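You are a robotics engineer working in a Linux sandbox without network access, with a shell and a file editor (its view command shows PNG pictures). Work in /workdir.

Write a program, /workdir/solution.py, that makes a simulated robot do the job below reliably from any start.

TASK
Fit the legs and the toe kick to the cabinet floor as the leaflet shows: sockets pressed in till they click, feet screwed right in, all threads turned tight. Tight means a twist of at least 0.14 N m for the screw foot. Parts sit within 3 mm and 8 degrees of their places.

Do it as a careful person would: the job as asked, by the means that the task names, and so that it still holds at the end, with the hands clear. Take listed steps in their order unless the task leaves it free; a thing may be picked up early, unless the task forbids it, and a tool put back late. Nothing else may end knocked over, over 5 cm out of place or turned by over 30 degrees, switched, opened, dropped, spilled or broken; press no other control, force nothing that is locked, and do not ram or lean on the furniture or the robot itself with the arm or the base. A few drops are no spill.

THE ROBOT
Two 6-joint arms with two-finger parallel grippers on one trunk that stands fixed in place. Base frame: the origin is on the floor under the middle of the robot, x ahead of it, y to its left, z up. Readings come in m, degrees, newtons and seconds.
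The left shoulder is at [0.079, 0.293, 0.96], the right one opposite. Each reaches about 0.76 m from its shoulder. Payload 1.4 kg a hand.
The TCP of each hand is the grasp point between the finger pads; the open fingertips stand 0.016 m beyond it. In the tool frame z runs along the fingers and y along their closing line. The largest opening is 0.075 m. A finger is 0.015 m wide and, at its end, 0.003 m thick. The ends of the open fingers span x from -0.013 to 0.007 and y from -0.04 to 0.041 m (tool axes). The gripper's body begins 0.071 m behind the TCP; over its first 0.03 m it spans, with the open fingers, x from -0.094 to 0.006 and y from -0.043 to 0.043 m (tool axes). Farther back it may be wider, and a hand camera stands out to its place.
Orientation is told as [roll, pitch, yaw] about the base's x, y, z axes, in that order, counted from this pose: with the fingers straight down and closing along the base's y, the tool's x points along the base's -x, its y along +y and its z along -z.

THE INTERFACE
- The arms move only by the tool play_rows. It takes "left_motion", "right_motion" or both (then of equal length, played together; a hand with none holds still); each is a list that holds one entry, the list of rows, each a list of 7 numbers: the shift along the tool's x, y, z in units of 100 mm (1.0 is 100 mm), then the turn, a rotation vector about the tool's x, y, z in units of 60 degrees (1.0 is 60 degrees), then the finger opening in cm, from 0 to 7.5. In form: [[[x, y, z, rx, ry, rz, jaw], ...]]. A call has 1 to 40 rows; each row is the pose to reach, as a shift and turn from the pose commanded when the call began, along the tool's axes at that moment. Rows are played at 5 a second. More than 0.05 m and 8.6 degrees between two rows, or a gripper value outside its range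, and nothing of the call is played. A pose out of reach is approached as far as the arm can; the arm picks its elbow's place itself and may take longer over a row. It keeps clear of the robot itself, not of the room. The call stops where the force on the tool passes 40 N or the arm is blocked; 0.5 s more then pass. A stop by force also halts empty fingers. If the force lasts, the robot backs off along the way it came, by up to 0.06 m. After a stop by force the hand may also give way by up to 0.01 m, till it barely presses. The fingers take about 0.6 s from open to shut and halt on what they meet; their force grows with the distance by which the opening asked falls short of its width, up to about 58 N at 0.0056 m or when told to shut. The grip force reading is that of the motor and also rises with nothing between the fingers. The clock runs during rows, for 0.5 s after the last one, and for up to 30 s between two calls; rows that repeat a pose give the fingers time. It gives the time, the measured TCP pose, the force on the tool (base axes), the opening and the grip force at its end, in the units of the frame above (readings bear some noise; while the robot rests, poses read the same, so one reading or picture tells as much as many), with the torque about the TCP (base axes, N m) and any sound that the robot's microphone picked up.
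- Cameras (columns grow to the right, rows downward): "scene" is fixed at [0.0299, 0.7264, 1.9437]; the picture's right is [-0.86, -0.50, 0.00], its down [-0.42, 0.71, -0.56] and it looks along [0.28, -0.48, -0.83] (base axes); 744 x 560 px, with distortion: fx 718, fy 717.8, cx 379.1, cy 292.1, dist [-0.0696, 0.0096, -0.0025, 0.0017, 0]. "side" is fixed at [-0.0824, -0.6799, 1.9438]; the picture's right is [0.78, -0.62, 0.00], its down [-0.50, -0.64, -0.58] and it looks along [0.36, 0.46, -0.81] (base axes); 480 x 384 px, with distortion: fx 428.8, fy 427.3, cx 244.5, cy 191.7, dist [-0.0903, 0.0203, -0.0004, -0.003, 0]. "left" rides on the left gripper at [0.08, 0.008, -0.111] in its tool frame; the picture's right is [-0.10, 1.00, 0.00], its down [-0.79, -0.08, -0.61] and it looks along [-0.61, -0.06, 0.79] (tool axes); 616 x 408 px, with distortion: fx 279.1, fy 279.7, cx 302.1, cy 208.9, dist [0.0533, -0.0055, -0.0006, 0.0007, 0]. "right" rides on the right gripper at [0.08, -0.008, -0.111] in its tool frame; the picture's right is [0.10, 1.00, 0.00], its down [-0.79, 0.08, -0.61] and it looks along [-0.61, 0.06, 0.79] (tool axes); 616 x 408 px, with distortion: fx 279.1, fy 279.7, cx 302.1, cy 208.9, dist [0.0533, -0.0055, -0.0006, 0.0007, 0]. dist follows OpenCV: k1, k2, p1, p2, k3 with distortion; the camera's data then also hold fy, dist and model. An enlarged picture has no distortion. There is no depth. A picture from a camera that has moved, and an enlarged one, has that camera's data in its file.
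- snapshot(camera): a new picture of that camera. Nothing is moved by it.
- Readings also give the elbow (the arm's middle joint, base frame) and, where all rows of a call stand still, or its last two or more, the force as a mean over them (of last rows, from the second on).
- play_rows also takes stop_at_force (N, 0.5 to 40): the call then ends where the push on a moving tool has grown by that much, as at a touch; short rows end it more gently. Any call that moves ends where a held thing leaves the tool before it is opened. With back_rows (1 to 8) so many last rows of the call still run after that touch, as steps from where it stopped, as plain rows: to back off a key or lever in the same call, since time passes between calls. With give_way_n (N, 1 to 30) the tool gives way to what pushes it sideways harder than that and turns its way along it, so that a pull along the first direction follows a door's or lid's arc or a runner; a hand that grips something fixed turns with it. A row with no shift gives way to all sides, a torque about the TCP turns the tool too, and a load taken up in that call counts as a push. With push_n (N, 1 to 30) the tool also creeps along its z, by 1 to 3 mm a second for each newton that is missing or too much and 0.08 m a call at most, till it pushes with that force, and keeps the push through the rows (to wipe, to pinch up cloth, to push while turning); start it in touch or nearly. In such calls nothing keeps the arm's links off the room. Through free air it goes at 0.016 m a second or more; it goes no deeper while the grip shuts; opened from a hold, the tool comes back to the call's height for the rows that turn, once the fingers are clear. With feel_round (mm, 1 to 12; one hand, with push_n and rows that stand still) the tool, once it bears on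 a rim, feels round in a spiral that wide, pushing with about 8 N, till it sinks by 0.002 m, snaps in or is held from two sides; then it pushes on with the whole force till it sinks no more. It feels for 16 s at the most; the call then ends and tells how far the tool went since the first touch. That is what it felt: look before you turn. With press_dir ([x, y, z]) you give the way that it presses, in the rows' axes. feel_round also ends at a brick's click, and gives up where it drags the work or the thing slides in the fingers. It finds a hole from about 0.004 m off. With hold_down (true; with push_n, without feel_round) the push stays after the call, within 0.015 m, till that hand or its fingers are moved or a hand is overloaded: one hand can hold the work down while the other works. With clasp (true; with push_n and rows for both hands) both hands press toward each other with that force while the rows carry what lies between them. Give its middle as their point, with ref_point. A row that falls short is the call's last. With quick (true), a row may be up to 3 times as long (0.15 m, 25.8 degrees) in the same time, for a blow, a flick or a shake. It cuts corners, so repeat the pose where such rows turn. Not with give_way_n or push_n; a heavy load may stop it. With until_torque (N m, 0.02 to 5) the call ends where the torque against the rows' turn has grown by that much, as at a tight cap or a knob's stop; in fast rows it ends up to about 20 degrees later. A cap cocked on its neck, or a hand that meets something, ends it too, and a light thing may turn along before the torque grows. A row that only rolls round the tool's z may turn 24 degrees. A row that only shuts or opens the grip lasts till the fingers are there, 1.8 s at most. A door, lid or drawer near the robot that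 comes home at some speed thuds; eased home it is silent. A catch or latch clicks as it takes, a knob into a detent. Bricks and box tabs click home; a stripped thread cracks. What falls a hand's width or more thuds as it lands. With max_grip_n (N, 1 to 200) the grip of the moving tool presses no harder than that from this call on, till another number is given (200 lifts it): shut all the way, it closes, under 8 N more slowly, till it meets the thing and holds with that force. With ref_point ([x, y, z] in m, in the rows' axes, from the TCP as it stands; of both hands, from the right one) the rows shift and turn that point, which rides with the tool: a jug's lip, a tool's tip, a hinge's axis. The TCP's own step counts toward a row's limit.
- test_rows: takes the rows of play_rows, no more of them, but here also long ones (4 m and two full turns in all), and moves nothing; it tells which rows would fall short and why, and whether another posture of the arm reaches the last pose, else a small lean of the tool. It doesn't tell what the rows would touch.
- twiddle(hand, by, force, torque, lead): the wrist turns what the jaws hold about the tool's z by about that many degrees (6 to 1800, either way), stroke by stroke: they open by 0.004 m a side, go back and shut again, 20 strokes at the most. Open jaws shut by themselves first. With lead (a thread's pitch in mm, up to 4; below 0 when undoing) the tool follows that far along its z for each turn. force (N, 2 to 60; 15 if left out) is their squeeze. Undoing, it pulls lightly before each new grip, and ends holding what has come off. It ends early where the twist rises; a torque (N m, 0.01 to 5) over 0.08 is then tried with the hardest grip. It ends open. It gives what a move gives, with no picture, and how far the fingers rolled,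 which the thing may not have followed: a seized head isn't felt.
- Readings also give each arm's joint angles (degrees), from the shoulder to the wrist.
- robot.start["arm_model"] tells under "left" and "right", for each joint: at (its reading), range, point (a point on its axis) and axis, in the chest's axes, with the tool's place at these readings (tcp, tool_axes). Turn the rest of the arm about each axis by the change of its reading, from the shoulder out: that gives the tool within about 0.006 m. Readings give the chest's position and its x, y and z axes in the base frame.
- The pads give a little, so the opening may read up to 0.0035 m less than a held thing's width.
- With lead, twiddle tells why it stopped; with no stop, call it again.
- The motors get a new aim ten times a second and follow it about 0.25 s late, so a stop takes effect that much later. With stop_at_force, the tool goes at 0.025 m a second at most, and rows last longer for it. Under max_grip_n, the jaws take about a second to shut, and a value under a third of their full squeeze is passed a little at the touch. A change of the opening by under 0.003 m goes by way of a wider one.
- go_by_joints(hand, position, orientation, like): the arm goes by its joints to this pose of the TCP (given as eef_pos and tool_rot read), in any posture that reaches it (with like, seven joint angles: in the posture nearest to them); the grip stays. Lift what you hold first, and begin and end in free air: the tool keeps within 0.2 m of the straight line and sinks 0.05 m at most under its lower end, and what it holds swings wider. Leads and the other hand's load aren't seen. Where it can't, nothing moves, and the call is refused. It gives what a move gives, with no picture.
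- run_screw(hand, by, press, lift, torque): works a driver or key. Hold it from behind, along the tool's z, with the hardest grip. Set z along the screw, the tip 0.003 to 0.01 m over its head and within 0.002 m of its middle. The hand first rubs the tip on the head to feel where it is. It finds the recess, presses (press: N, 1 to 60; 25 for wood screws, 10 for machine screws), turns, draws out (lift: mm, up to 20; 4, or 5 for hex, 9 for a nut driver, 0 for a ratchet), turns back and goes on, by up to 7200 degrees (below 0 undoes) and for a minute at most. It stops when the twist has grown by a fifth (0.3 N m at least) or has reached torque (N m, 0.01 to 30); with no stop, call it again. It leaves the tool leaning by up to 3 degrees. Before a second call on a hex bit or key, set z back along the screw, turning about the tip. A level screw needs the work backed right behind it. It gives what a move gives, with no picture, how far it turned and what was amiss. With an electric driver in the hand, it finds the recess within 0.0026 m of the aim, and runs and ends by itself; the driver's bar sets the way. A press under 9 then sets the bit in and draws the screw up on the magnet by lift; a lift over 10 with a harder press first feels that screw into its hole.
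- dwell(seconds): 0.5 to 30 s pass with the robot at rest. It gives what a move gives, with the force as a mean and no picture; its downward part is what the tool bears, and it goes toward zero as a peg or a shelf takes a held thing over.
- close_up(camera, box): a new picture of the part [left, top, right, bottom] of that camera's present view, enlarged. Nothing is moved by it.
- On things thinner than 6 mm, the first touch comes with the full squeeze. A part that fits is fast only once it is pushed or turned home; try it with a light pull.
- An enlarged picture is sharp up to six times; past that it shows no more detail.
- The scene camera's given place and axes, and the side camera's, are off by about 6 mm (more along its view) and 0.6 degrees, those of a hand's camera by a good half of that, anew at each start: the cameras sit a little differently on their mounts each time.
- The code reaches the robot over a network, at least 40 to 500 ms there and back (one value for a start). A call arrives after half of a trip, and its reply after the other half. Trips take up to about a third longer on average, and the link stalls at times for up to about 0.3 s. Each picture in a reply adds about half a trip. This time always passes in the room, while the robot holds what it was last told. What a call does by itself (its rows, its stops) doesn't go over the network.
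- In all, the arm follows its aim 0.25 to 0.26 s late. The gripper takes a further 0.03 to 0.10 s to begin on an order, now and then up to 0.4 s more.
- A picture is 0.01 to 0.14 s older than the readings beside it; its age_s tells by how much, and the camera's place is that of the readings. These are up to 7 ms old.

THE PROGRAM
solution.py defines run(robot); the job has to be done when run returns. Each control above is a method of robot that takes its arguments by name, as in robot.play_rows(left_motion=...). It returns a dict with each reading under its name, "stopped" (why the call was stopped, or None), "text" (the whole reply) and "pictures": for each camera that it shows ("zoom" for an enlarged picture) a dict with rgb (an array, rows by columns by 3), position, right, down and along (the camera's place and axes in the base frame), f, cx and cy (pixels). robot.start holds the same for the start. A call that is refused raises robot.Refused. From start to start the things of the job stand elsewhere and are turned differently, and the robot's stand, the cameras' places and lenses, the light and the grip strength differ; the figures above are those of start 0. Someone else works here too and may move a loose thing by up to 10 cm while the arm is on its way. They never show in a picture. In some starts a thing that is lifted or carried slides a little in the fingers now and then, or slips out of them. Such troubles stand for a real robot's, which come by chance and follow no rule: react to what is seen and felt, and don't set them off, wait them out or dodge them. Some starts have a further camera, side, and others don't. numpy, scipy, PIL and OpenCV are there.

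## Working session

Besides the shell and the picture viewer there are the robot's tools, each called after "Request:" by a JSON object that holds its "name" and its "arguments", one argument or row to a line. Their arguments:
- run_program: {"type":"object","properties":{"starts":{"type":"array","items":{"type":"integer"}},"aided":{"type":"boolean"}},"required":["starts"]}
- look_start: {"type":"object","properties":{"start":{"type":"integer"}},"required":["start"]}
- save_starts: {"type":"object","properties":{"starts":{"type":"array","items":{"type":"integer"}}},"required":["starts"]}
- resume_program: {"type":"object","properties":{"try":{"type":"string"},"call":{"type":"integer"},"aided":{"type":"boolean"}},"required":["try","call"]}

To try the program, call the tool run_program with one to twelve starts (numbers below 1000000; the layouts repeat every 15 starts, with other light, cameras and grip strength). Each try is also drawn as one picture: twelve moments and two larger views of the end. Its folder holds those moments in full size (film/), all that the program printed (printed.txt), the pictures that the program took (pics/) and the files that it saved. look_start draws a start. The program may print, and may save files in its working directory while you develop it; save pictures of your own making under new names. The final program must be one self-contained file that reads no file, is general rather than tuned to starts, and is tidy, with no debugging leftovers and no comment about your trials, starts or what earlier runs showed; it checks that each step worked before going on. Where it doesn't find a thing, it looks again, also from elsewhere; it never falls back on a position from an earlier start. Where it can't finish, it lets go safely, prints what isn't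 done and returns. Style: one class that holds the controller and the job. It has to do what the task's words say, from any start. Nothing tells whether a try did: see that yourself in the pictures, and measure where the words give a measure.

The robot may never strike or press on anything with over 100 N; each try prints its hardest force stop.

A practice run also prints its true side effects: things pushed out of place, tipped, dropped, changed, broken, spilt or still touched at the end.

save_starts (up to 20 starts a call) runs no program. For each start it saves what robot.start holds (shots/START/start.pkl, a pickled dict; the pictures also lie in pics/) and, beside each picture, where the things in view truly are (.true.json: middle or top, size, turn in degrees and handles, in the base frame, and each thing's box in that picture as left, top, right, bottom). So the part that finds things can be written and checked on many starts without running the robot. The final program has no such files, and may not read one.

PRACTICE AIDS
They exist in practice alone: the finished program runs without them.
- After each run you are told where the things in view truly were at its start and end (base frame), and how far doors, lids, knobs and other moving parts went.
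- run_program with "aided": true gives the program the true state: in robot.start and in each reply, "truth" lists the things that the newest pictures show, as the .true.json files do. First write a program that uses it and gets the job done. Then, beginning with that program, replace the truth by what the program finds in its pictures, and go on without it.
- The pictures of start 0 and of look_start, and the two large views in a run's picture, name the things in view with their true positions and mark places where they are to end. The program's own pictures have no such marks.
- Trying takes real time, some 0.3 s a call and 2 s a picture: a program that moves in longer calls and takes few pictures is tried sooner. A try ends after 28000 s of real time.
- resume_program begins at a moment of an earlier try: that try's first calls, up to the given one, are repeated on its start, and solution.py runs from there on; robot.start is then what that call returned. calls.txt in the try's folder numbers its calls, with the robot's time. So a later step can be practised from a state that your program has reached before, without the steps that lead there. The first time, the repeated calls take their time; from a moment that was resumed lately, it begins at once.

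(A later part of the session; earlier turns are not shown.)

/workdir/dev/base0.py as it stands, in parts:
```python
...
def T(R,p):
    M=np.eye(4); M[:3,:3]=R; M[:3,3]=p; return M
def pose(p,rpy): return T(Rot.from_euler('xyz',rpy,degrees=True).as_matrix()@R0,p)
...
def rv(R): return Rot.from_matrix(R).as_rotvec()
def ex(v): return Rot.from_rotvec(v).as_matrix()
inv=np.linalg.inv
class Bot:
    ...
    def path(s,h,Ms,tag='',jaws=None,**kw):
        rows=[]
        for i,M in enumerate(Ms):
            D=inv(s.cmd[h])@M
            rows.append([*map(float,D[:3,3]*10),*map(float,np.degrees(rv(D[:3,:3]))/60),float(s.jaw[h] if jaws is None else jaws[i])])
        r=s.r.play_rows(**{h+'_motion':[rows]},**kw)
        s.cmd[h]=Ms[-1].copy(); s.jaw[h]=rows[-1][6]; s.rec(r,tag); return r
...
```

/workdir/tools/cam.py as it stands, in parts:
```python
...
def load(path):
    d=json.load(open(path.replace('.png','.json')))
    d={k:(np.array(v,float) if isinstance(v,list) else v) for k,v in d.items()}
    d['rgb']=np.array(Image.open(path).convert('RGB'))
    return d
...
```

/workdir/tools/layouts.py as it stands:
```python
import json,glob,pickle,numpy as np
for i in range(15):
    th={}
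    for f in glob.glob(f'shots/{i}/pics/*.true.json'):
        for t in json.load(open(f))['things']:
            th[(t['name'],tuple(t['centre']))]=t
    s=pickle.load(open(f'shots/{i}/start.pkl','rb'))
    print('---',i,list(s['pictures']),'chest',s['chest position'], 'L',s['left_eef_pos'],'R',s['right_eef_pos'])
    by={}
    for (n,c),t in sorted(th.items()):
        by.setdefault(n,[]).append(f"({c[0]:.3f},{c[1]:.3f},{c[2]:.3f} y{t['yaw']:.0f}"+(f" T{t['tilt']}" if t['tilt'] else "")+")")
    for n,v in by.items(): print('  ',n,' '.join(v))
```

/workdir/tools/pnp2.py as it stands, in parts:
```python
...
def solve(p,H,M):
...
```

```bash
cd /workdir; cat > tools/fitkin.py <<'EOF'
import sys; sys.path.insert(0,'tools'); sys.path.insert(0,'dev')
from pnp import *
J=[0,1,3,4,5,6]
class Kin:
    def __init__(s,m,chest=(0,0,0.96)):
        s.q0=np.radians(np.array(m['at'])[J]); s.pt=np.array(m['point'])[J]+chest; s.ax=np.array(m['axis'])[J]; s.ax/=np.linalg.norm(s.ax,axis=1)[:,None]
        u,_,v=np.linalg.svd(np.array(m['tool_axes']).T); s.M=T(u@v,np.array(m['tcp'])+chest)
    def chain(s,q):
        G=np.eye(4); Gs=[]; P=[];A=[]
        for i in range(6):
            P.append(G[:3,:3]@s.pt[i]+G[:3,3]); A.append(G[:3,:3]@s.ax[i])
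            R=ex(s.ax[i]*(q[i]-s.q0[i])); G=G@T(R,s.pt[i]-R@s.pt[i])
        return G@s.M,np.array(P),np.array(A)
    def fk(s,q): return s.chain(q)[0]
    def ik(s,M,q):
        for it in range(8):
            F,P,A=s.chain(q); e=np.r_[M[:3,3]-F[:3,3],rv(M[:3,:3]@F[:3,:3].T)]
            Jm=np.r_[np.cross(A,F[:3,3]-P).T,A.T]; q=q+np.linalg.solve(Jm,e)
        return q
def grav(K,q):
    F,P,A=K.chain(q); hand=F[:3,:3]@[-0.044,0,-0.12]+F[:3,3]
    ms=[(1.3,(P[1]+P[2])/2,1),(1.2,(P[2]+P[3])/2,2),(0.45,(P[3]+P[4])/2,3),(0.4,P[5],4),(0.8,hand,5)]
    return np.array([sum(A[j]@np.cross(c-P[j],[0,0,-9.81*m]) for m,c,l in ms if l>=j) for j in range(6)])
if __name__=='__main__':
  for rn in sys.argv[1:]:
    model,out=pickle.load(open(rn+'/pnp.pkl','rb'))
    for h in('left','right'):
        K=Kin(model[h]); D=[o for o in out if o['h']==h]
        for o in D:
            q=np.radians(np.array(o['e'][h+'_joint angles'])[J]); o['q']=K.ik(o['M'],q); o['g']=grav(K,o['q'])
        print(h,'fk check mm',max(np.abs(K.fk(np.radians(np.array(o['e'][h+'_joint angles'])[J]))-o['M'])[:3,3].max() for o in D)*1000, len(D))
        for name,use in (('off+cam',0),('off+cam+sag',1)):
            def f(x,full=False):
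                r=[]
                for o in D:
                    F=K.fk(o['q']+x[:6]+use*x[12:18]*o['g']); C=F@inv(o['M'])@o['C']@T(ex(x[6:9]),x[9:12]); E=inv(o['C2'])@C
                    Et=inv(o['Mt'])@C@inv(o['C'])@o['M']
                    r.append(np.r_[Et[:3,3]*1000,np.degrees(rv(E[:3,:3]))*4])
                r=np.array(r)
                if full: return r
                return np.r_[r.ravel(),x[:6]/0.1*.5,x[6:9]/0.006*.5,x[9:12]/0.003*.5,x[12:]/0.02*.5]
            s=least_squares(f,np.zeros(18)); r=f(s.x,True)
            print(' ',name,'off',np.degrees(s.x[:6]).round(2),'cam',np.degrees(s.x[6:9]).round(2),(s.x[9:12]*1000).round(1),'sag',np.degrees(s.x[12:]).round(2),'rms',np.sqrt((r**2).mean(0)).round(2))
        if len(sys.argv)==2:
          for o in D:
            C=o['C2']@inv(T(ex(s.x[6:9]),s.x[9:12])); qt=K.ik(C@inv(o['C'])@o['M'],o['q']); print('    ',np.degrees(qt-o['q']).round(2),o['g'].round(2),np.degrees(o['q']).round(0))
EOF
python3 tools/fitkin.py runs/005_start3
```

```text
left fk check mm 0.4856304508149001 12
  off+cam off [-1.21  3.52 -2.89  3.23  1.66  0.24] cam [0.49 0.12 0.19] [-3.1 -1.1  1.2] sag [0. 0. 0. 0. 0. 0.] rms [1.36 1.75 2.94 0.66 1.03 0.43]
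  off+cam+sag off [-1.03  6.36 -6.68  3.35  1.78  0.41] cam [0.43 0.04 0.1 ] [-2.2 -0.6  1. ] sag [ 0.   -0.3   0.67 -0.83 -0.16  0.  ] rms [0.78 1.84 1.15 0.6  1.15 0.83]
     [-0.96  3.73 -3.13  3.28  1.75  0.54] [ 0.    8.88  5.65  0.1   0.   -0.  ] [41. 21. 87. 71. 90. 41.]
     [-1.12  3.57 -2.93  3.41  1.93  0.46] [ 0.    9.08  5.53  0.09  0.   -0.  ] [43. 23. 93. 64. 90. 14.]
     [-0.89  3.59 -3.31  3.65  1.85  0.4 ] [ 0.    9.93  5.62  0.1  -0.    0.  ] [ 42.  28.  83.  68.  90. -18.]
     [-0.93  3.55 -3.03  3.28  1.79  0.47] [ 0.    8.9   5.5   0.06 -0.   -0.  ] [ 37.  22.  94.  65.  90. -43.]
     [-1.26  3.55 -2.74  3.29  1.83  0.37] [ 0.    8.87  5.45  0.08  0.   -0.  ] [44. 22. 97. 61. 90.  4.]
     [-0.9   3.88 -3.72  3.75  1.9   0.57] [ 0.   10.22  5.67  0.1   0.   -0.  ] [44. 30. 74. 76. 90. 44.]
     [-0.75  4.22 -4.45  4.27  1.84  0.52] [ 0.   10.49  5.58  0.09  0.    0.  ] [42. 33. 80. 67. 90. 71.]
     [-1.29  3.86 -3.13  3.34  1.8   0.31] [0.   8.74 5.36 0.07 0.   0.  ] [ 44.  22. 100.  59.  90.  55.]
     [-1.08  3.67 -1.94  2.32  1.39  0.06] [ 0.    6.95  6.06  0.55 -0.07 -0.  ] [ 44.   6. 107.  50.  98.  23.]
     [-2.46  4.3  -1.56  0.89  0.55 -1.18] [ 0.    5.38  5.78  0.82 -0.15 -0.  ] [ 56.  -3. 133.  20. 110.  30.]
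     [-0.68  3.79 -3.96  3.98  1.99  0.76] [ 0.   10.07  5.28 -0.15  0.02  0.  ] [39. 32. 84. 73. 87. 18.]
     [-0.95  3.6  -3.11  3.38  1.78  0.56] [0.   9.85 5.61 0.06 0.   0.  ] [41. 28. 81. 72. 90. 21.]
right fk check mm 0.5482421020880368 12
  off+cam off [ 1.84 -1.51  2.42 -4.24  1.16 -3.88] cam [-0.24 -0.14 -0.21] [ 2.8 -2.1 -1.4] sag [0. 0. 0. 0. 0. 0.] rms [0.91 0.94 1.11 0.6  0.4  1.35]
  off+cam+sag off [ 1.86 -3.34  3.53 -3.59  1.2  -3.84] cam [-0.22 -0.08 -0.17] [ 2.9 -4.6  1.8] sag [ 0.    0.18 -0.3   1.36 -1.93 -0.01] rms [0.64 1.02 0.47 0.47 0.38 1.2 ]
     [ 1.97 -1.78  2.04 -3.66  1.02 -3.67] [0.   8.49 5.61 0.09 0.01 0.  ] [44. 19. 93. 68. 89. 44.]
     [ 1.99 -1.59  1.65 -3.28  1.32 -3.66] [0.   8.42 5.36 0.09 0.   0.  ] [ 41.  20. 103.  57.  90.  11.]
     [ 1.72 -1.72  1.84 -3.41  1.2  -4.01] [ 0.    9.48  5.58  0.1  -0.    0.  ] [ 35.  25.  89.  65.  90. -25.]
     [ 2.   -1.86  1.68 -3.29  1.2  -3.7 ] [ 0.    7.92  5.58  0.1  -0.   -0.  ] [ 30.  15.  99.  66.  90. -50.]
     [ 1.55 -1.98  2.01 -3.44  1.14 -3.89] [ 0.    8.6   5.58  0.09 -0.    0.  ] [33. 19. 94. 66. 90. -8.]
     [ 1.62 -1.84  2.24 -3.73  1.21 -3.87] [0.   9.66 5.58 0.09 0.   0.  ] [41. 27. 87. 67. 90. 41.]
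     [ 1.85 -2.04  2.54 -3.86  1.11 -3.85] [ 0.    9.71  5.43  0.08  0.   -0.  ] [39. 28. 92. 60. 90. 69.]
     [ 1.73 -1.84  2.23 -3.77  1.19 -3.68] [ 0.    9.56  5.63  0.08 -0.   -0.  ] [42. 26. 82. 72. 90. 53.]
     [ 2.28 -2.02  1.63 -2.71  1.67 -3.82] [ 0.    6.26  5.78  0.58 -0.05  0.  ] [ 38.   3. 121.  37.  96.  17.]
     [ 2.52 -2.41  1.55 -2.13  2.15 -3.98] [ 0.    4.78  5.95  0.91 -0.07  0.  ] [ 38.  -7. 136.  18. 100.  15.]
     [ 1.69 -1.92  2.24 -4.13  0.97 -3.85] [ 0.    9.16  5.15 -0.17  0.02 -0.  ] [36. 26. 95. 68. 87. 16.]
     [ 2.1  -1.95  1.78 -3.17  1.17 -3.52] [ 0.    7.79  5.45  0.08  0.   -0.  ] [ 35.  15. 104.  61.  90.  15.]
```

```bash
cd /workdir; cat > tools/fitkin2.py <<'EOF'
import sys; sys.path.insert(0,'tools'); sys.path.insert(0,'dev')
from fitkin import *
def fit(K,D,sig,verbose=True,name=''):
    # x: off6, cam6, sag6, base6, tcpshift3
    def f(z,full=False):
        x=z*sig; r=[];px=[]
        for o in D:
            F=K.fk(o['q']+x[:6]+x[12:18]*o['g']+x[27:33]*o['s']); F=T(ex(x[18:21]),x[21:24]+K.pt[0]-ex(x[18:21])@K.pt[0])@F
            C=F@inv(o['M'])@o['C']@T(ex(x[6:9]),x[9:12]); E=inv(o['C2'])@C
            Et=inv(o['Mt'])@C@inv(o['C'])@o['M']
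            r.append(np.r_[Et[:3,3]*1000,np.degrees(rv(E[:3,:3]))*4])
        r=np.array(r)
        return r if full else np.r_[r.ravel(),z*.3]
    s=least_squares(f,np.zeros(len(sig))); r=f(s.x,True); x=s.x*sig
    print(' ',name,'off',np.degrees(x[:6]).round(2),'cam',np.degrees(x[6:9]).round(2),(x[9:12]*1000).round(1),'sag',np.degrees(x[12:18]).round(2),'base',np.degrees(x[18:21]).round(2),(x[21:24]*1000).round(1),'bl',np.degrees(x[27:33]).round(2),'rms',np.sqrt((r**2).mean(0)).round(2))
for rn in sys.argv[1:]:
    model,out=pickle.load(open(rn+'/pnp.pkl','rb'))
    for h in('left','right'):
        K=Kin(model[h]); D=[o for o in out if o['h']==h]; print(h,len(D))
        qp=None
        for o in D:
            q=np.radians(np.array(o['e'][h+'_joint angles'])[J]); o['q']=K.ik(o['M'],q); o['g']=grav(K,o['q'])
            o['s']=np.zeros(6) if qp is None else np.clip((o['q']-qp)/0.02,-1,1); qp=o['q']
        for name,sag,base,bl in(('base',0,1,0),('base+sag',1,1,0),('all',1,1,1)):
            fit(K,D,np.r_[[.1]*6,[.006]*3,[.003]*3,[.005*sag]*6,[.03*base]*3,[.03*base]*3,[0]*3,[.005*bl]*6],name=name)
EOF
python3 tools/fitkin2.py runs/005_start3
```

```text
left 12
  base off [-0.02  0.06  0.45  3.43  0.75  1.38] cam [0.44 0.07 0.15] [-3.  -2.3  2. ] sag [ 0. -0. -0. -0.  0. -0.] base [ 0.76 -0.61  0.  ] [18.2 -2.8 -5.2] bl [0. 0. 0. 0. 0. 0.] rms [0.52 0.46 0.36 0.56 0.33 0.45]
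  base+sag off [0.34 1.04 0.11 3.63 0.99 1.79] cam [0.43 0.06 0.15] [-3.1 -3.4  3.3] sag [-0.   -0.02 -0.02  0.46  0.14 -0.  ] base [ 0.18 -0.88 -0.03] [19.  -1.  -4.4] bl [0. 0. 0. 0. 0. 0.] rms [0.48 0.47 0.36 0.29 0.28 0.46]
  all off [ 0.03  0.66 -0.44  3.76  0.79  1.44] cam [0.43 0.06 0.14] [-3.3 -3.2  2.6] sag [ 0.   -0.01  0.01  0.27  0.08 -0.  ] base [ 0.66 -0.67 -0.  ] [17.2 -1.1 -5.1] bl [-0.14 -0.02  0.02 -0.05 -0.08 -0.01] rms [0.32 0.22 0.29 0.25 0.19 0.22]
right 12
  base off [ 0.14  0.02  0.19 -3.41  0.29 -5.46] cam [-0.16 -0.05 -0.1 ] [ 1.3 -1.7 -1.5] sag [ 0.  0.  0. -0. -0. -0.] base [-0.5  -0.7   0.01] [-11.5   3.3  -2.5] bl [0. 0. 0. 0. 0. 0.] rms [0.55 0.57 0.21 0.48 0.41 0.36]
  base+sag off [ 0.17 -0.59  0.23 -3.41  0.34 -5.42] cam [-0.16 -0.04 -0.09] [ 1.3 -3.  -0.1] sag [ 0.    0.04  0.04  0.35  0.3  -0.  ] base [-0.45 -0.71  0.02] [-10.5   3.9  -1.3] bl [0. 0. 0. 0. 0. 0.] rms [0.53 0.58 0.2  0.39 0.39 0.35]
  all off [ 0.15 -0.38 -0.61 -2.95  0.26 -5.39] cam [-0.1   0.01 -0.07] [ 1.4 -3.2 -0.3] sag [ 0.    0.06  0.1   0.25  0.09 -0.  ] base [-0.32 -1.13  0.01] [-10.1   3.4  -3.5] bl [-0.13 -0.01 -0.01 -0.11 -0.06 -0.02] rms [0.21 0.21 0.22 0.25 0.32 0.15]
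```

```bash
cd /workdir
python3 - <<'EOF'
import sys; sys.path.insert(0,'tools'); sys.path.insert(0,'dev')
from fitkin import *
L=pickle.load(open('runs/005_start3/log.pkl','rb'))
for h in ('left','right'):
    K=Kin(L['model'][h]); E=[];Tq=[]
    for e in L['log'][3:]:
        q=np.radians(np.array(e[h+'_joint angles'])[J]); M=pose(e[h+'_eef_pos'],e[h+'_tool_rot']); q=K.ik(M,q); qc=K.ik(e['cmd'][h],q)
        F,P,A=K.chain(q); Jm=np.r_[np.cross(A,F[:3,3]-P).T,A.T]
        if e['tag'] in('view','small') and (h=='left')==(e['time_s']<70):
            E.append(q-qc); Tq.append(Jm.T@np.r_[e[h+'_force'],e[h+'_torque']])
    E=np.array(E);Tq=np.array(Tq)
    print(h,len(E),'err deg mean',np.degrees(E.mean(0)).round(2),'std',np.degrees(E.std(0)).round(2),'max',np.degrees(abs(E).max(0)).round(2))
    print(' tq std',Tq.std(0).round(2),'slope',[round(np.polyfit(E[:,j],Tq[:,j],1)[0],1) for j in range(6)],'corr',[round(np.corrcoef(E[:,j],Tq[:,j])[0,1],2) for j in range(6)])
EOF
```

```text
left 58 err deg mean [-0.09 -0.02  0.12 -0.09  0.08  0.03] std [0.18 0.33 0.32 0.27 0.09 0.21] max [0.4  0.91 0.94 0.67 0.32 0.46]
 tq std [0.16 0.23 0.58 0.36 0.11 0.05] slope [np.float64(17.9), np.float64(-13.9), np.float64(53.6), np.float64(-16.5), np.float64(-2.9), np.float64(8.3)] corr [np.float64(0.36), np.float64(-0.35), np.float64(0.51), np.float64(-0.21), np.float64(-0.04), np.float64(0.58)]
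right 13 err deg mean [ 0.03 -0.01  0.15 -0.19 -0.14  0.05] std [0.12 0.41 0.49 0.34 0.34 0.23] max [0.23 0.64 0.87 0.89 0.99 0.48]
 tq std [0.17 0.22 0.53 0.37 0.09 0.06] slope [np.float64(30.2), np.float64(-9.9), np.float64(31.3), np.float64(-8.1), np.float64(0.4), np.float64(-0.5)] corr [np.float64(0.38), np.float64(-0.33), np.float64(0.51), np.float64(-0.13), np.float64(0.03), np.float64(-0.03)]
```

```bash
cd /workdir; python3 - <<'EOF'
import sys; sys.path.insert(0,'tools'); sys.path.insert(0,'dev')
from fitkin import *
from PIL import ImageDraw
L=pickle.load(open('runs/005_start3/log.pkl','rb'))
h='left'; K=Kin(L['model'][h]); qp=None
rows=[]
for e in L['log'][1:48]:
    q=np.radians(np.array(e[h+'_joint angles'])[J]); M=pose(e[h+'_eef_pos'],e[h+'_tool_rot']); q=K.ik(M,q); qc=K.ik(e['cmd'][h],q)
    if qp is not None and (e['tag']=='view' or len(rows)%1==0) and len(rows)<30: 
        rows.append(1); print(' '.join('%6.1f'%v for v in np.degrees(qc-qp)),'|',' '.join('%5.2f'%v for v in np.degrees(q-qc)))
    qp=qc
EOF
```

```text
  22.1   14.4  -17.3    2.8   -0.0   22.1 | -0.41 -0.31  0.24 -0.39 -0.39 -0.61
   2.3    2.1    5.7   -7.8    0.0  -27.7 | -0.36 -0.27 -0.05  0.29 -0.10 -0.06
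  -1.6    5.7  -10.5    4.8   -0.0  -31.6 |  0.03 -0.57  0.65 -0.49 -0.03 -0.07
  -5.7   -7.1   11.7   -4.6   -0.0  -25.7 |  0.21  0.09  0.34  0.41 -0.03  0.21
   7.6    0.2    2.8   -3.0    0.0   47.6 | -0.39  0.04  0.20 -0.05 -0.11 -0.39
   0.3    8.0  -23.2   15.3   -0.0   40.3 | -0.29  0.05  0.10 -0.58 -0.15 -0.39
  -2.6    2.6    7.2   -9.8   -0.0   27.4 |  0.11  0.03 -0.58  0.59 -0.09 -0.39
   2.5  -11.6   19.9   -8.3    0.0  -17.5 |  0.06  0.74 -0.43  0.33 -0.04  0.46
  -0.2  -15.9    6.4   -8.9    8.0  -31.5 |  0.29  0.40 -0.18  0.33  0.02  0.17
  11.4   -8.4   26.7  -29.6   11.4    7.5 |  0.06  0.53 -0.42  0.17  0.05  0.06
 -17.2   35.9  -50.1   53.4  -22.6  -12.2 |  0.22 -0.91  0.94 -0.67  0.31  0.05
   2.6   -5.4   -2.2   -1.9    3.1    2.8 | -0.09  0.54  0.01  0.30 -0.32  0.01
 -21.5  -20.6   23.0   -2.4    0.0   -1.5 |  0.11  0.17  0.27 -0.27  0.16  0.01
  -0.1    0.4   -0.5    0.1    0.0   -0.1 |  0.05 -0.20  0.54 -0.18  0.16  0.15
  -0.1    0.4   -0.5    0.1    0.0   -0.1 | -0.02 -0.50  0.49 -0.28  0.10  0.18
  -0.1    0.4   -0.5    0.1    0.0   -0.1 |  0.05 -0.46  0.54 -0.37  0.10  0.25
  -0.1    0.4   -0.5    0.1    0.0   -0.1 | -0.09 -0.35  0.42 -0.35  0.10  0.11
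  -0.1    0.4   -0.5    0.1    0.0   -0.1 | -0.01 -0.37  0.47 -0.48  0.13  0.19
  -0.1    0.4   -0.5    0.1    0.0   -0.1 |  0.15 -0.47  0.59 -0.60  0.16  0.35
  -0.1    0.4   -0.5    0.1    0.0   -0.1 |  0.10 -0.43  0.39 -0.34  0.13  0.30
  -0.1    0.4   -0.5    0.1    0.0   -0.1 |  0.05 -0.20  0.16 -0.35  0.13  0.25
   0.1   -0.4    0.5   -0.1   -0.0    0.1 | -0.02  0.19 -0.25 -0.22  0.10  0.08
   0.1   -0.4    0.5   -0.1   -0.0    0.1 | -0.05  0.23 -0.15 -0.14  0.13  0.05
   0.1   -0.4    0.5   -0.1   -0.0    0.1 | -0.09  0.26 -0.17 -0.06  0.09  0.01
   0.1   -0.4    0.5   -0.1   -0.0    0.1 | -0.13  0.34 -0.25 -0.05  0.09 -0.03
   0.1   -0.4    0.5   -0.1   -0.0    0.1 | -0.25  0.19  0.09  0.07  0.09 -0.15
   0.1   -0.4    0.5   -0.1   -0.0    0.1 | -0.25  0.47 -0.30  0.08  0.12 -0.15
   0.1   -0.4    0.5   -0.1   -0.0    0.1 | -0.34  0.27 -0.40  0.16  0.09 -0.24
   0.1   -0.4    0.5   -0.1   -0.0    0.1 | -0.38  0.37 -0.25  0.23  0.09 -0.28
  -0.4   -0.1    0.2   -0.0    0.0   -0.4 | -0.14  0.24 -0.09  0.11  0.12  0.06
```

```bash
cd /workdir; mkdir -p src; cat > src/a_geometry.py <<'EOF'
"""Fits the legs and the toe kick to the cabinet floor.

Everything is worked out in the floor's frame: the origin lies on the bench under the middle of the hole
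pattern, x points to the floor's back, y to its left and z up. Lengths are in metres, angles in radians.
"""
import itertools
from functools import lru_cache
from types import SimpleNamespace

import cv2
import numpy as np
from scipy import ndimage
from scipy.optimize import least_squares
from scipy.spatial import ConvexHull
from scipy.spatial.transform import Rotation

MM = 0.001
DEG = np.pi / 180
HANDS = ("left", "right")
BENCH_HEIGHT = 0.74
FLOOR_TOP = 18 * MM
FLOOR_X = (-0.16, 0.12)
FLOOR_Y = (-0.18, 0.18)
LEGS = np.array([(0.075, 0.12), (0.075, -0.12), (-0.075, 0.12), (-0.075, -0.12)])
PEGS = np.array([(x, y) for x in (-19 * MM, 19 * MM) for y in (-19 * MM, 19 * MM)])
HOLES = np.array([(*(leg + peg), FLOOR_TOP) for leg in LEGS for peg in PEGS])
UP = np.array([0.0, 0.0, 1.0])
FINGERS_DOWN = np.diag([-1.0, 1.0, -1.0])
OPEN = 75 * MM


# ---------------------------------------------------------------------------------------------- rigid poses

def rigid(axes=np.eye(3), place=(0.0, 0.0, 0.0)):
    """4 x 4 poses from axes and places; both may be stacks."""
    axes, place = np.asarray(axes, float), np.asarray(place, float)
    pose = np.zeros(np.broadcast_shapes(axes.shape[:-2], place.shape[:-1]) + (4, 4))
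    pose[..., :3, :3], pose[..., :3, 3], pose[..., 3, 3] = axes, place, 1.0
    return pose


def shift(x=0.0, y=0.0, z=0.0):
    return rigid(place=(x, y, z))


def about(axis, angle):
    """Turns about the x (0), y (1) or z (2) axis."""
    angle = np.asarray(angle, float)
    axes = np.zeros(angle.shape + (3, 3))
    i, j = (axis + 1) % 3, (axis + 2) % 3
    axes[..., axis, axis] = 1.0
    axes[..., i, i] = axes[..., j, j] = np.cos(angle)
    axes[..., j, i] = np.sin(angle)
    axes[..., i, j] = -np.sin(angle)
    return axes


def spin(axis, angle):
    return rigid(about(axis, angle))


def level(x, y, z, yaw=0.0):
    return rigid(about(2, yaw), (x, y, z))


def inverse(pose):
    axes = np.swapaxes(pose[..., :3, :3], -1, -2)
    return rigid(axes, -(axes @ pose[..., :3, 3:])[..., 0])


def carry(pose, points):
    return np.asarray(points) @ np.swapaxes(pose[..., :3, :3], -1, -2) + pose[..., None, :3, 3]


def from_twist(twist):
    """The pose with this shift and rotation vector."""
    twist = np.asarray(twist, float)
    return rigid(Rotation.from_rotvec(twist[..., 3:]).as_matrix(), twist[..., :3])


def to_twist(pose):
    return np.concatenate([pose[..., :3, 3], Rotation.from_matrix(pose[..., :3, :3]).as_rotvec()], -1)


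def blend(start, end, share):
    """Poses at these shares of the straight way between two poses."""
    return start @ from_twist(np.multiply.outer(share, to_twist(inverse(start) @ end)))


def heading(pose):
    return np.arctan2(pose[..., 1, 0], pose[..., 0, 0])


def lean(pose):
    return np.arccos(np.clip(pose[..., 2, 2], -1, 1))


def wrap(angle, period=2 * np.pi):
    return (angle + period / 2) % period - period / 2


def unit(vector):
    return vector / np.maximum(np.linalg.norm(vector, axis=-1, keepdims=True), 1e-12)


def apart(a, b):
    """Distance between the origins of two poses."""
    return np.linalg.norm(a[..., :3, 3] - b[..., :3, 3], axis=-1)


def tool_pose(place, yaw=0.0, pitch=0.0):
    """A hand whose fingers close level and lean by pitch towards yaw, with the camera below them."""
    return rigid(about(2, yaw) @ about(1, -np.asarray(pitch)) @ FINGERS_DOWN, place)


# ----------------------------------------------------------------------------------------------- kinematics
# Joints: swivel, shoulder, elbow, wrist pitch, wrist bend, roll.

def arm_links(model, chest):
    """Link lengths and joint limits out of the robot's own description of an arm."""
    point, axis = np.array(model["point"]) + chest, np.array(model["axis"])
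    at, limits = np.radians(model["at"]), np.radians(model["range"])
    outward = np.cross(axis[1], UP)
    upper, fore = point[3] - point[1], point[4] - point[3]
    wrist = point[5] - axis[5] * (axis[5] @ (point[5] - point[4]))
    swivel = np.abs(limits[0]).min()
    return SimpleNamespace(
        base=np.array([*point[0, :2], point[1, 2]]), shoulder=outward @ (point[1] - point[0]),
        upper=np.linalg.norm(upper), fore=np.linalg.norm(fore), wrist=np.linalg.norm(wrist - point[4]),
        crank=np.arctan2(outward @ fore, fore[2]) - at[1] - at[3],
        tcp=np.array(model["tool_axes"]) @ (np.array(model["tcp"]) + chest - wrist),
        limits=np.array([(-swivel, swivel), limits[1], limits[3], limits[4], limits[5] - np.pi / 2, limits[6]]))


def arm_points(links, joints):
    """Places of the elbow, the wrist's pitch axis and the wrist's centre."""
    swivel, shoulder, elbow, pitch = np.moveaxis(joints, -1, 0)[:4]
    out, up, points = links.shoulder, 0.0, []
    for length, angle in ((links.upper, shoulder), (links.fore, shoulder + elbow + links.crank),
                          (links.wrist, shoulder + elbow + pitch)):
        out, up = out + length * np.sin(angle), up + length * np.cos(angle)
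        points.append(links.base + np.stack([out * np.cos(swivel), out * np.sin(swivel), up], -1))
    return points


def forward(links, joints):
    axes = (about(2, joints[..., 0]) @ about(1, joints[..., 1:4].sum(-1))
            @ about(0, joints[..., 4]) @ about(2, joints[..., 5]))
    return rigid(axes, arm_points(links, joints)[2] + axes @ links.tcp)


def backward(links, pose):
    """Joints for a pose, elbow up, and the length by which the arm could still stretch."""
    wrist = pose[..., :3, 3] - pose[..., :3, :3] @ links.tcp - links.base
    swivel = np.arctan2(wrist[..., 1], wrist[..., 0])
    axes = about(2, -swivel) @ pose[..., :3, :3]
    slope = np.arctan2(axes[..., 0, 2], axes[..., 2, 2]) % (2 * np.pi)
    out = np.hypot(wrist[..., 0], wrist[..., 1]) - links.shoulder - links.wrist * np.sin(slope)
    up = wrist[..., 2] - links.wrist * np.cos(slope)
    span = np.hypot(out, up)
    fold = np.arccos(np.clip((span ** 2 - links.upper ** 2 - links.fore ** 2) / (2 * links.upper * links.fore), -1, 1))
    shoulder = np.arctan2(out, up) - np.arctan2(links.fore * np.sin(fold), links.upper + links.fore * np.cos(fold))
    elbow = fold - links.crank
    joints = np.stack([swivel, shoulder, elbow, slope - shoulder - elbow, -np.arcsin(np.clip(axes[..., 1, 2], -1, 1)),
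                       np.arctan2(axes[..., 1, 0], axes[..., 1, 1])], -1)
    return joints, links.upper + links.fore - span


def jacobian(links, joints):
    """Shift and turn of the TCP, in the base's axes, per radian of each joint."""
    step = 1e-5
    here, moved = forward(links, joints), forward(links, joints + step * np.eye(6))
    turn = Rotation.from_matrix(moved[:, :3, :3] @ here[:3, :3].T).as_rotvec()
    return np.hstack([moved[:, :3, 3] - here[:3, 3], turn]).T / step


# What the readings don't tell is held in one vector of errors per arm.
ZEROS, SAG, PLAY, STAND, MOUNT = slice(0, 6), slice(6, 12), slice(12, 18), slice(18, 24), slice(24, 30)
ERROR_SPREAD = np.r_[np.array([0.5, 0.7, 0.7, 4, 3, 4]) * DEG, np.array([0.01, 0.4, 0.4, 0.5, 0.4, 0.01]) * DEG,
                     [0.1 * DEG] * 6, [25 * MM] * 3, [1 * DEG] * 3, [2.5 * MM] * 3, [0.3 * DEG] * 3]


def joint_errors(errors, joints, play=0.0):
    """How far the links stand from what the motors read."""
    shoulder, fore, slope = (joints[..., 1:n].sum(-1) for n in (2, 3, 4))
    none, hand = np.zeros_like(slope), np.sin(slope) * np.cos(joints[..., 4])
    load = np.stack([none, np.sin(shoulder) + 0.7 * np.sin(fore) + 0.2 * hand - 1, np.sin(fore) + 0.3 * hand - 1,
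                     hand, np.sin(joints[..., 4]) * np.cos(slope), none], -1)
    return errors[ZEROS] + errors[SAG] * load + errors[PLAY] * play


def true_stand(arm, errors):
    """From the robot's base frame to the floor's frame, as this arm sees it."""
    return arm.stand @ rigid(place=arm.links.base) @ from_twist(errors[STAND]) @ rigid(place=-arm.links.base)


def true_pose(arm, joints, play=0.0, errors=None):
    errors = arm.errors if errors is None else errors
    return true_stand(arm, errors) @ forward(arm.links, joints + joint_errors(errors, joints, play))


def joints_for(arm, pose):
    """Motor angles that truly put the TCP at a pose, and how much room (radians) the tightest joint has left."""
    links, stretch = backward(arm.links, inverse(true_stand(arm, arm.errors)) @ pose)
    joints = links - joint_errors(arm.errors, links)
    room = np.minimum(joints - arm.links.limits[:, 0], arm.links.limits[:, 1] - joints).min(-1)
    fold = np.minimum(joints[..., 2], links[..., 2]) + arm.links.crank
    return joints, np.minimum(room, np.where(stretch > 0, (fold - 8 * DEG) / 2, stretch * 10 - 4 * DEG))
EOF
cat > src/b_camera.py <<'EOF'


# -------------------------------------------------------------------------------------------------- pictures

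def make_view(picture):
    """A picture with its lens; pose is the camera's as the robot gives it, until it is corrected."""
    axes = np.array([picture[name] for name in ("right", "down", "along")], float).T
    left, _, right = np.linalg.svd(axes)
    return SimpleNamespace(
        rgb=np.asarray(picture["rgb"]), pose=rigid(left @ right, picture["position"]),
        focal=np.array([picture["f"], picture.get("fy", picture["f"])], float),
        centre=np.array([picture["cx"], picture["cy"]], float),
        dist=np.array(picture["dist"] if picture.get("dist") is not None else np.zeros(5), float),
        size=np.array(picture["rgb"].shape[1::-1]), hand=None, screens=[], slopes=None)


def project(view, points, pose=None):
    """Pixels of points; those behind the camera or beyond the lens's reach land far outside the picture."""
    pose = view.pose if pose is None else pose
    local = (points - pose[:3, 3]) @ pose[:3, :3]
    depth = np.maximum(local[..., 2], 1e-4)
    x, y = local[..., 0] / depth, local[..., 1] / depth
    if view.dist.any():
        k1, k2, p1, p2, k3 = view.dist
        r2 = np.minimum(x * x + y * y, 2.5)
        gain = 1 + r2 * (k1 + r2 * (k2 + r2 * k3))
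        x, y = x * gain + 2 * p1 * x * y + p2 * (r2 + 2 * x * x), y * gain + p1 * (r2 + 2 * y * y) + 2 * p2 * x * y
    return np.clip(np.stack([x, y], -1) * view.focal + view.centre, -1e4, 1e4)


def in_picture(view, pixels, border=2):
    return ((pixels >= border) & (pixels < view.size - 1 - border)).all(-1)


def rays(view, pixels):
    """Directions of pixels in the camera's own axes."""
    lens = np.array([[view.focal[0], 0, view.centre[0]], [0, view.focal[1], view.centre[1]], [0, 0, 1]])
    flat = cv2.undistortPoints(np.asarray(pixels, float).reshape(-1, 1, 2), lens, view.dist)[:, 0]
    return np.c_[flat, np.ones(len(flat))]


def on_plane(pose, directions, height):
    directions = directions @ pose[:3, :3].T
    return pose[:3, 3] + directions * ((height - pose[2, 3]) / np.minimum(directions[:, 2], -1e-6))[:, None]


def sample(image, pixels):
    pixels = np.asarray(pixels, np.float32)
    return cv2.remap(image, pixels[..., 0], pixels[..., 1], cv2.INTER_LINEAR, borderMode=cv2.BORDER_REPLICATE)


def dark_spots(view, width):
    """Centres of small dark ovals on a light ground, up to about width pixels across."""
    grey = view.rgb.astype(np.float32).mean(2)
    size = 2 * int(0.7 * width) + 3
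    ground = cv2.morphologyEx(cv2.GaussianBlur(grey, (0, 0), 0.7), cv2.MORPH_CLOSE, np.ones((size, size), np.uint8))
    dark = (ground - grey) / (ground + 1)
    labels, _ = ndimage.label((dark > 0.27) & (ground > 0.3 * np.percentile(grey, 98)))
    spots = []
    for number, box in enumerate(ndimage.find_objects(labels), 1):
        spot = labels[box] == number
        if max(spot.shape) > 1.3 * width + 2 or spot.sum() < max(3, 0.5 * spot.size, 0.015 * width ** 2):
            continue
        box = tuple(slice(max(side.start - 2, 0), side.stop + 2) for side in box)
        weight = np.clip(dark[box] - 0.1, 0, 0.35)
        rim = np.r_[weight[0], weight[-1], weight[:, 0], weight[:, -1]]
        if rim.max() < 0.12:
            row, column = ndimage.center_of_mass(weight)
            spots.append((box[1].start + column, box[0].start + row))
    return np.array(spots).reshape(-1, 2)


def match_pattern(points):
    """The level pose of the hole pattern among points, with its back facing away from the robot, or None."""
    best, best_score = None, 5.5
    gaps = points[None, :, :2] - points[:, None, :2]
    for first, second in zip(*np.nonzero(np.abs(np.linalg.norm(gaps, axis=2) - 38 * MM) < 3 * MM)):
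        for turn, hole in itertools.product((0, np.pi / 2), HOLES):
            pose = level(*points[first, :2], 0, np.arctan2(*gaps[first, second, ::-1]) + turn) @ shift(*-hole[:2])
            for reach in (15 * MM, 7 * MM):
                distance = np.linalg.norm(carry(pose, HOLES)[:, None, :2] - points[None, :, :2], axis=2)
                near = distance.min(1) < reach
                if near.sum() < 6:
                    break
                model, seen = HOLES[near, :2] @ [1, 1j], points[distance.argmin(1)[near], :2] @ [1, 1j]
                yaw = np.angle(np.vdot(model - model.mean(), seen - seen.mean()))
                middle = seen.mean() - np.exp(1j * yaw) * model.mean()
                pose = level(middle.real, middle.imag, 0, yaw)
            else:
                score = np.clip(1.2 - distance.min(1) / (10 * MM), 0, 1).sum()
                if score > best_score and len(set(np.nonzero(near)[0] // 4)) > 2:
                    best, best_score = pose, score
    if best is not None and best[:2, 0] @ best[:2, 3] < 0:
        best = best @ spin(2, np.pi)
    return best


def pose_from_holes(view, spots, guess, spread, reach):
    """The camera's pose from the holes that lie within reach (pixels) of where a guess puts them.

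    Gives the pose, its covariance in the camera's axes and the number of holes, or None.
    """
    pose, fit = guess, None
    for reach in (reach, max(reach / 3, 1.5), 1.2):
        distance = np.linalg.norm(project(view, HOLES, pose)[:, None] - spots[None], axis=2)
        near = distance.min(1, initial=np.inf) < reach
        if near.sum() < 4:
            return None
        holes, pixels = HOLES[near], spots[distance.argmin(1)[near]]
        fit = least_squares(lambda twist: np.r_[(project(view, holes, guess @ from_twist(twist)) - pixels).ravel() / 0.15,
                                                twist / spread], np.zeros(6), loss="soft_l1", x_scale=spread)
        pose = guess @ from_twist(fit.x)
    return SimpleNamespace(pose=pose, covariance=np.linalg.inv(fit.jac.T @ fit.jac), count=len(holes))


def search_holes(view, spots, tcp):
    """Like pose_from_holes for a hand's camera whose pose may still be off by several degrees about the TCP."""
    directions, guesses = rays(view, spots), []
    for turn in itertools.product(np.arange(-9, 10, 3) * DEG, repeat=3):
        guess = tcp @ from_twist(np.r_[0, 0, 0, turn]) @ inverse(tcp) @ view.pose
        offsets = (HOLES[None, :, :2] - on_plane(guess, directions, FLOOR_TOP)[:, None, :2]).reshape(-1, 2)
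        offsets = offsets[np.linalg.norm(offsets, axis=1) < 45 * MM]
        if len(offsets):
            votes = np.clip(1 - np.linalg.norm(offsets[:, None] - offsets[None], axis=2) / (8 * MM), 0, 1).sum(1)
            guesses.append((votes.max(), shift(*offsets[votes.argmax()]) @ guess))
    guesses.sort(key=lambda entry: -entry[0])
    fits = [pose_from_holes(view, spots, guess, np.r_[[0.03] * 3, [0.1] * 3], 8) for _, guess in guesses[:6]]
    return max((fit for fit in fits if fit and fit.count >= 8), key=lambda fit: fit.count, default=None)
EOF
cat > /tmp/t.py <<'EOF'
import pickle,time
src=open('src/a_geometry.py').read()+open('src/b_camera.py').read(); exec(src)
np.set_printoptions(precision=4,suppress=True,linewidth=200)
for i in range(15):
    s=pickle.load(open(f'shots/{i}/start.pkl','rb'))
    if i in(0,7):
      for h in HANDS:
        L=arm_links(s['arm_model'][h],np.array(s['chest position']))
        M=rigid(Rotation.from_euler('xyz',s[h+'_tool_rot'],degrees=True).as_matrix()@FINGERS_DOWN,s[h+'_eef_pos'])
        q,st=backward(L,M); print({k:np.round(v,4) for k,v in vars(L).items() if k!='limits'},np.degrees(q).round(1),s[h+'_joint angles'],abs(forward(L,q)-M).max().round(6))
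    out=[]
    for c in('scene','side'):
        t=time.time(); v=make_view(s['pictures'][c]); sp=dark_spots(v,v.focal[0]*0.008/0.9)
        P=on_plane(v.pose,rays(v,sp),BENCH_HEIGHT+FLOOR_TOP); P=P[np.hypot(P[:,0],P[:,1])<0.9]; b=match_pattern(P)
        out.append((len(P),None if b is None else (b[:2,3].round(3).tolist(),round(float(heading(b)/DEG),1)),round(time.time()-t,1)))
    print(i,out)
EOF
python3 /tmp/t.py
```

```text
{'base': array([0.0599, 0.3001, 0.9598]), 'shoulder': np.float64(0.02), 'upper': np.float64(0.264), 'fore': np.float64(0.2522), 'wrist': np.float64(0.074), 'crank': np.float64(-0.2402), 'tcp': array([0.0439, 0.    , 0.1663])} [-18.9  17.5  89.   73.1   0.4 -18.9] [18.9, 17.5, 0.0, 89.0, 73.1, 89.7, 18.9] 0.0
{'base': array([ 0.0599, -0.2999,  0.9598]), 'shoulder': np.float64(0.02), 'upper': np.float64(0.264), 'fore': np.float64(0.2522), 'wrist': np.float64(0.074), 'crank': np.float64(-0.2402), 'tcp': array([ 0.0439, -0.    ,  0.1663])} [-26.5   6.  103.4  70.5   0.7 -26.2] [-26.4, 6.0, 0.0, 103.4, 70.4, 90.7, -26.2] 0.0
0 [(17, None, 0.0), (14, ([0.449, -0.021], 0.1), 0.0)]
1 [(22, None, 0.0), (9, None, 0.0)]
2 [(27, None, 0.0), (32, ([0.405, -0.119], -0.1), 0.1)]
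3 [(41, ([0.4, -0.016], -0.1), 0.1), (15, None, 0.0)]
4 [(23, ([0.485, -0.06], 0.0), 0.1), (12, None, 0.0)]
5 [(19, ([0.4, -0.065], 0.3), 0.0), (23, None, 0.0)]
6 [(24, None, 0.0), (20, ([0.401, 0.03], 0.0), 0.0)]
{'base': array([0.06, 0.3 , 0.96]), 'shoulder': np.float64(0.02), 'upper': np.float64(0.264), 'fore': np.float64(0.2522), 'wrist': np.float64(0.0741), 'crank': np.float64(-0.2405), 'tcp': array([0.044 , 0.    , 0.1663])} [-49.7  28.   74.1  77.6  -0.3 -49.5] [49.7, 28.0, 0.0, 74.1, 77.6, 90.4, 49.5] 0.0
{'base': array([ 0.06, -0.3 ,  0.96]), 'shoulder': np.float64(0.02), 'upper': np.float64(0.264), 'fore': np.float64(0.2522), 'wrist': np.float64(0.074), 'crank': np.float64(-0.2403), 'tcp': array([0.0439, 0.    , 0.1663])} [-78.7  18.8  88.   73.6   0.6 -78.5] [-78.7, 18.9, 0.0, 87.9, 73.7, 90.6, -78.5] 0.0
7 [(20, ([0.331, -0.365], -45.1), 0.1), (18, ([0.34, -0.354], -45.2), 0.0)]
8 [(21, ([0.439, 0.11], 0.1), 0.0), (18, ([0.45, 0.08], 0.0), 0.0)]
9 [(19, None, 0.0), (11, None, 0.0)]
10 [(26, ([0.356, -0.025], 0.3), 0.1), (13, None, 0.0)]
11 [(30, ([0.39, 0.011], 0.6), 0.0), (31, ([0.397, -0.014], 0.1), 0.0)]
12 [(26, ([0.492, -0.131], -0.5), 0.0), (17, ([0.498, -0.111], -0.5), 0.0)]
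13 [(35, ([0.385, -0.023], 0.2), 0.1), (10, ([0.395, -0.026], 0.1), 0.0)]
14 [(21, None, 0.0), (7, None, 0.0)]
```

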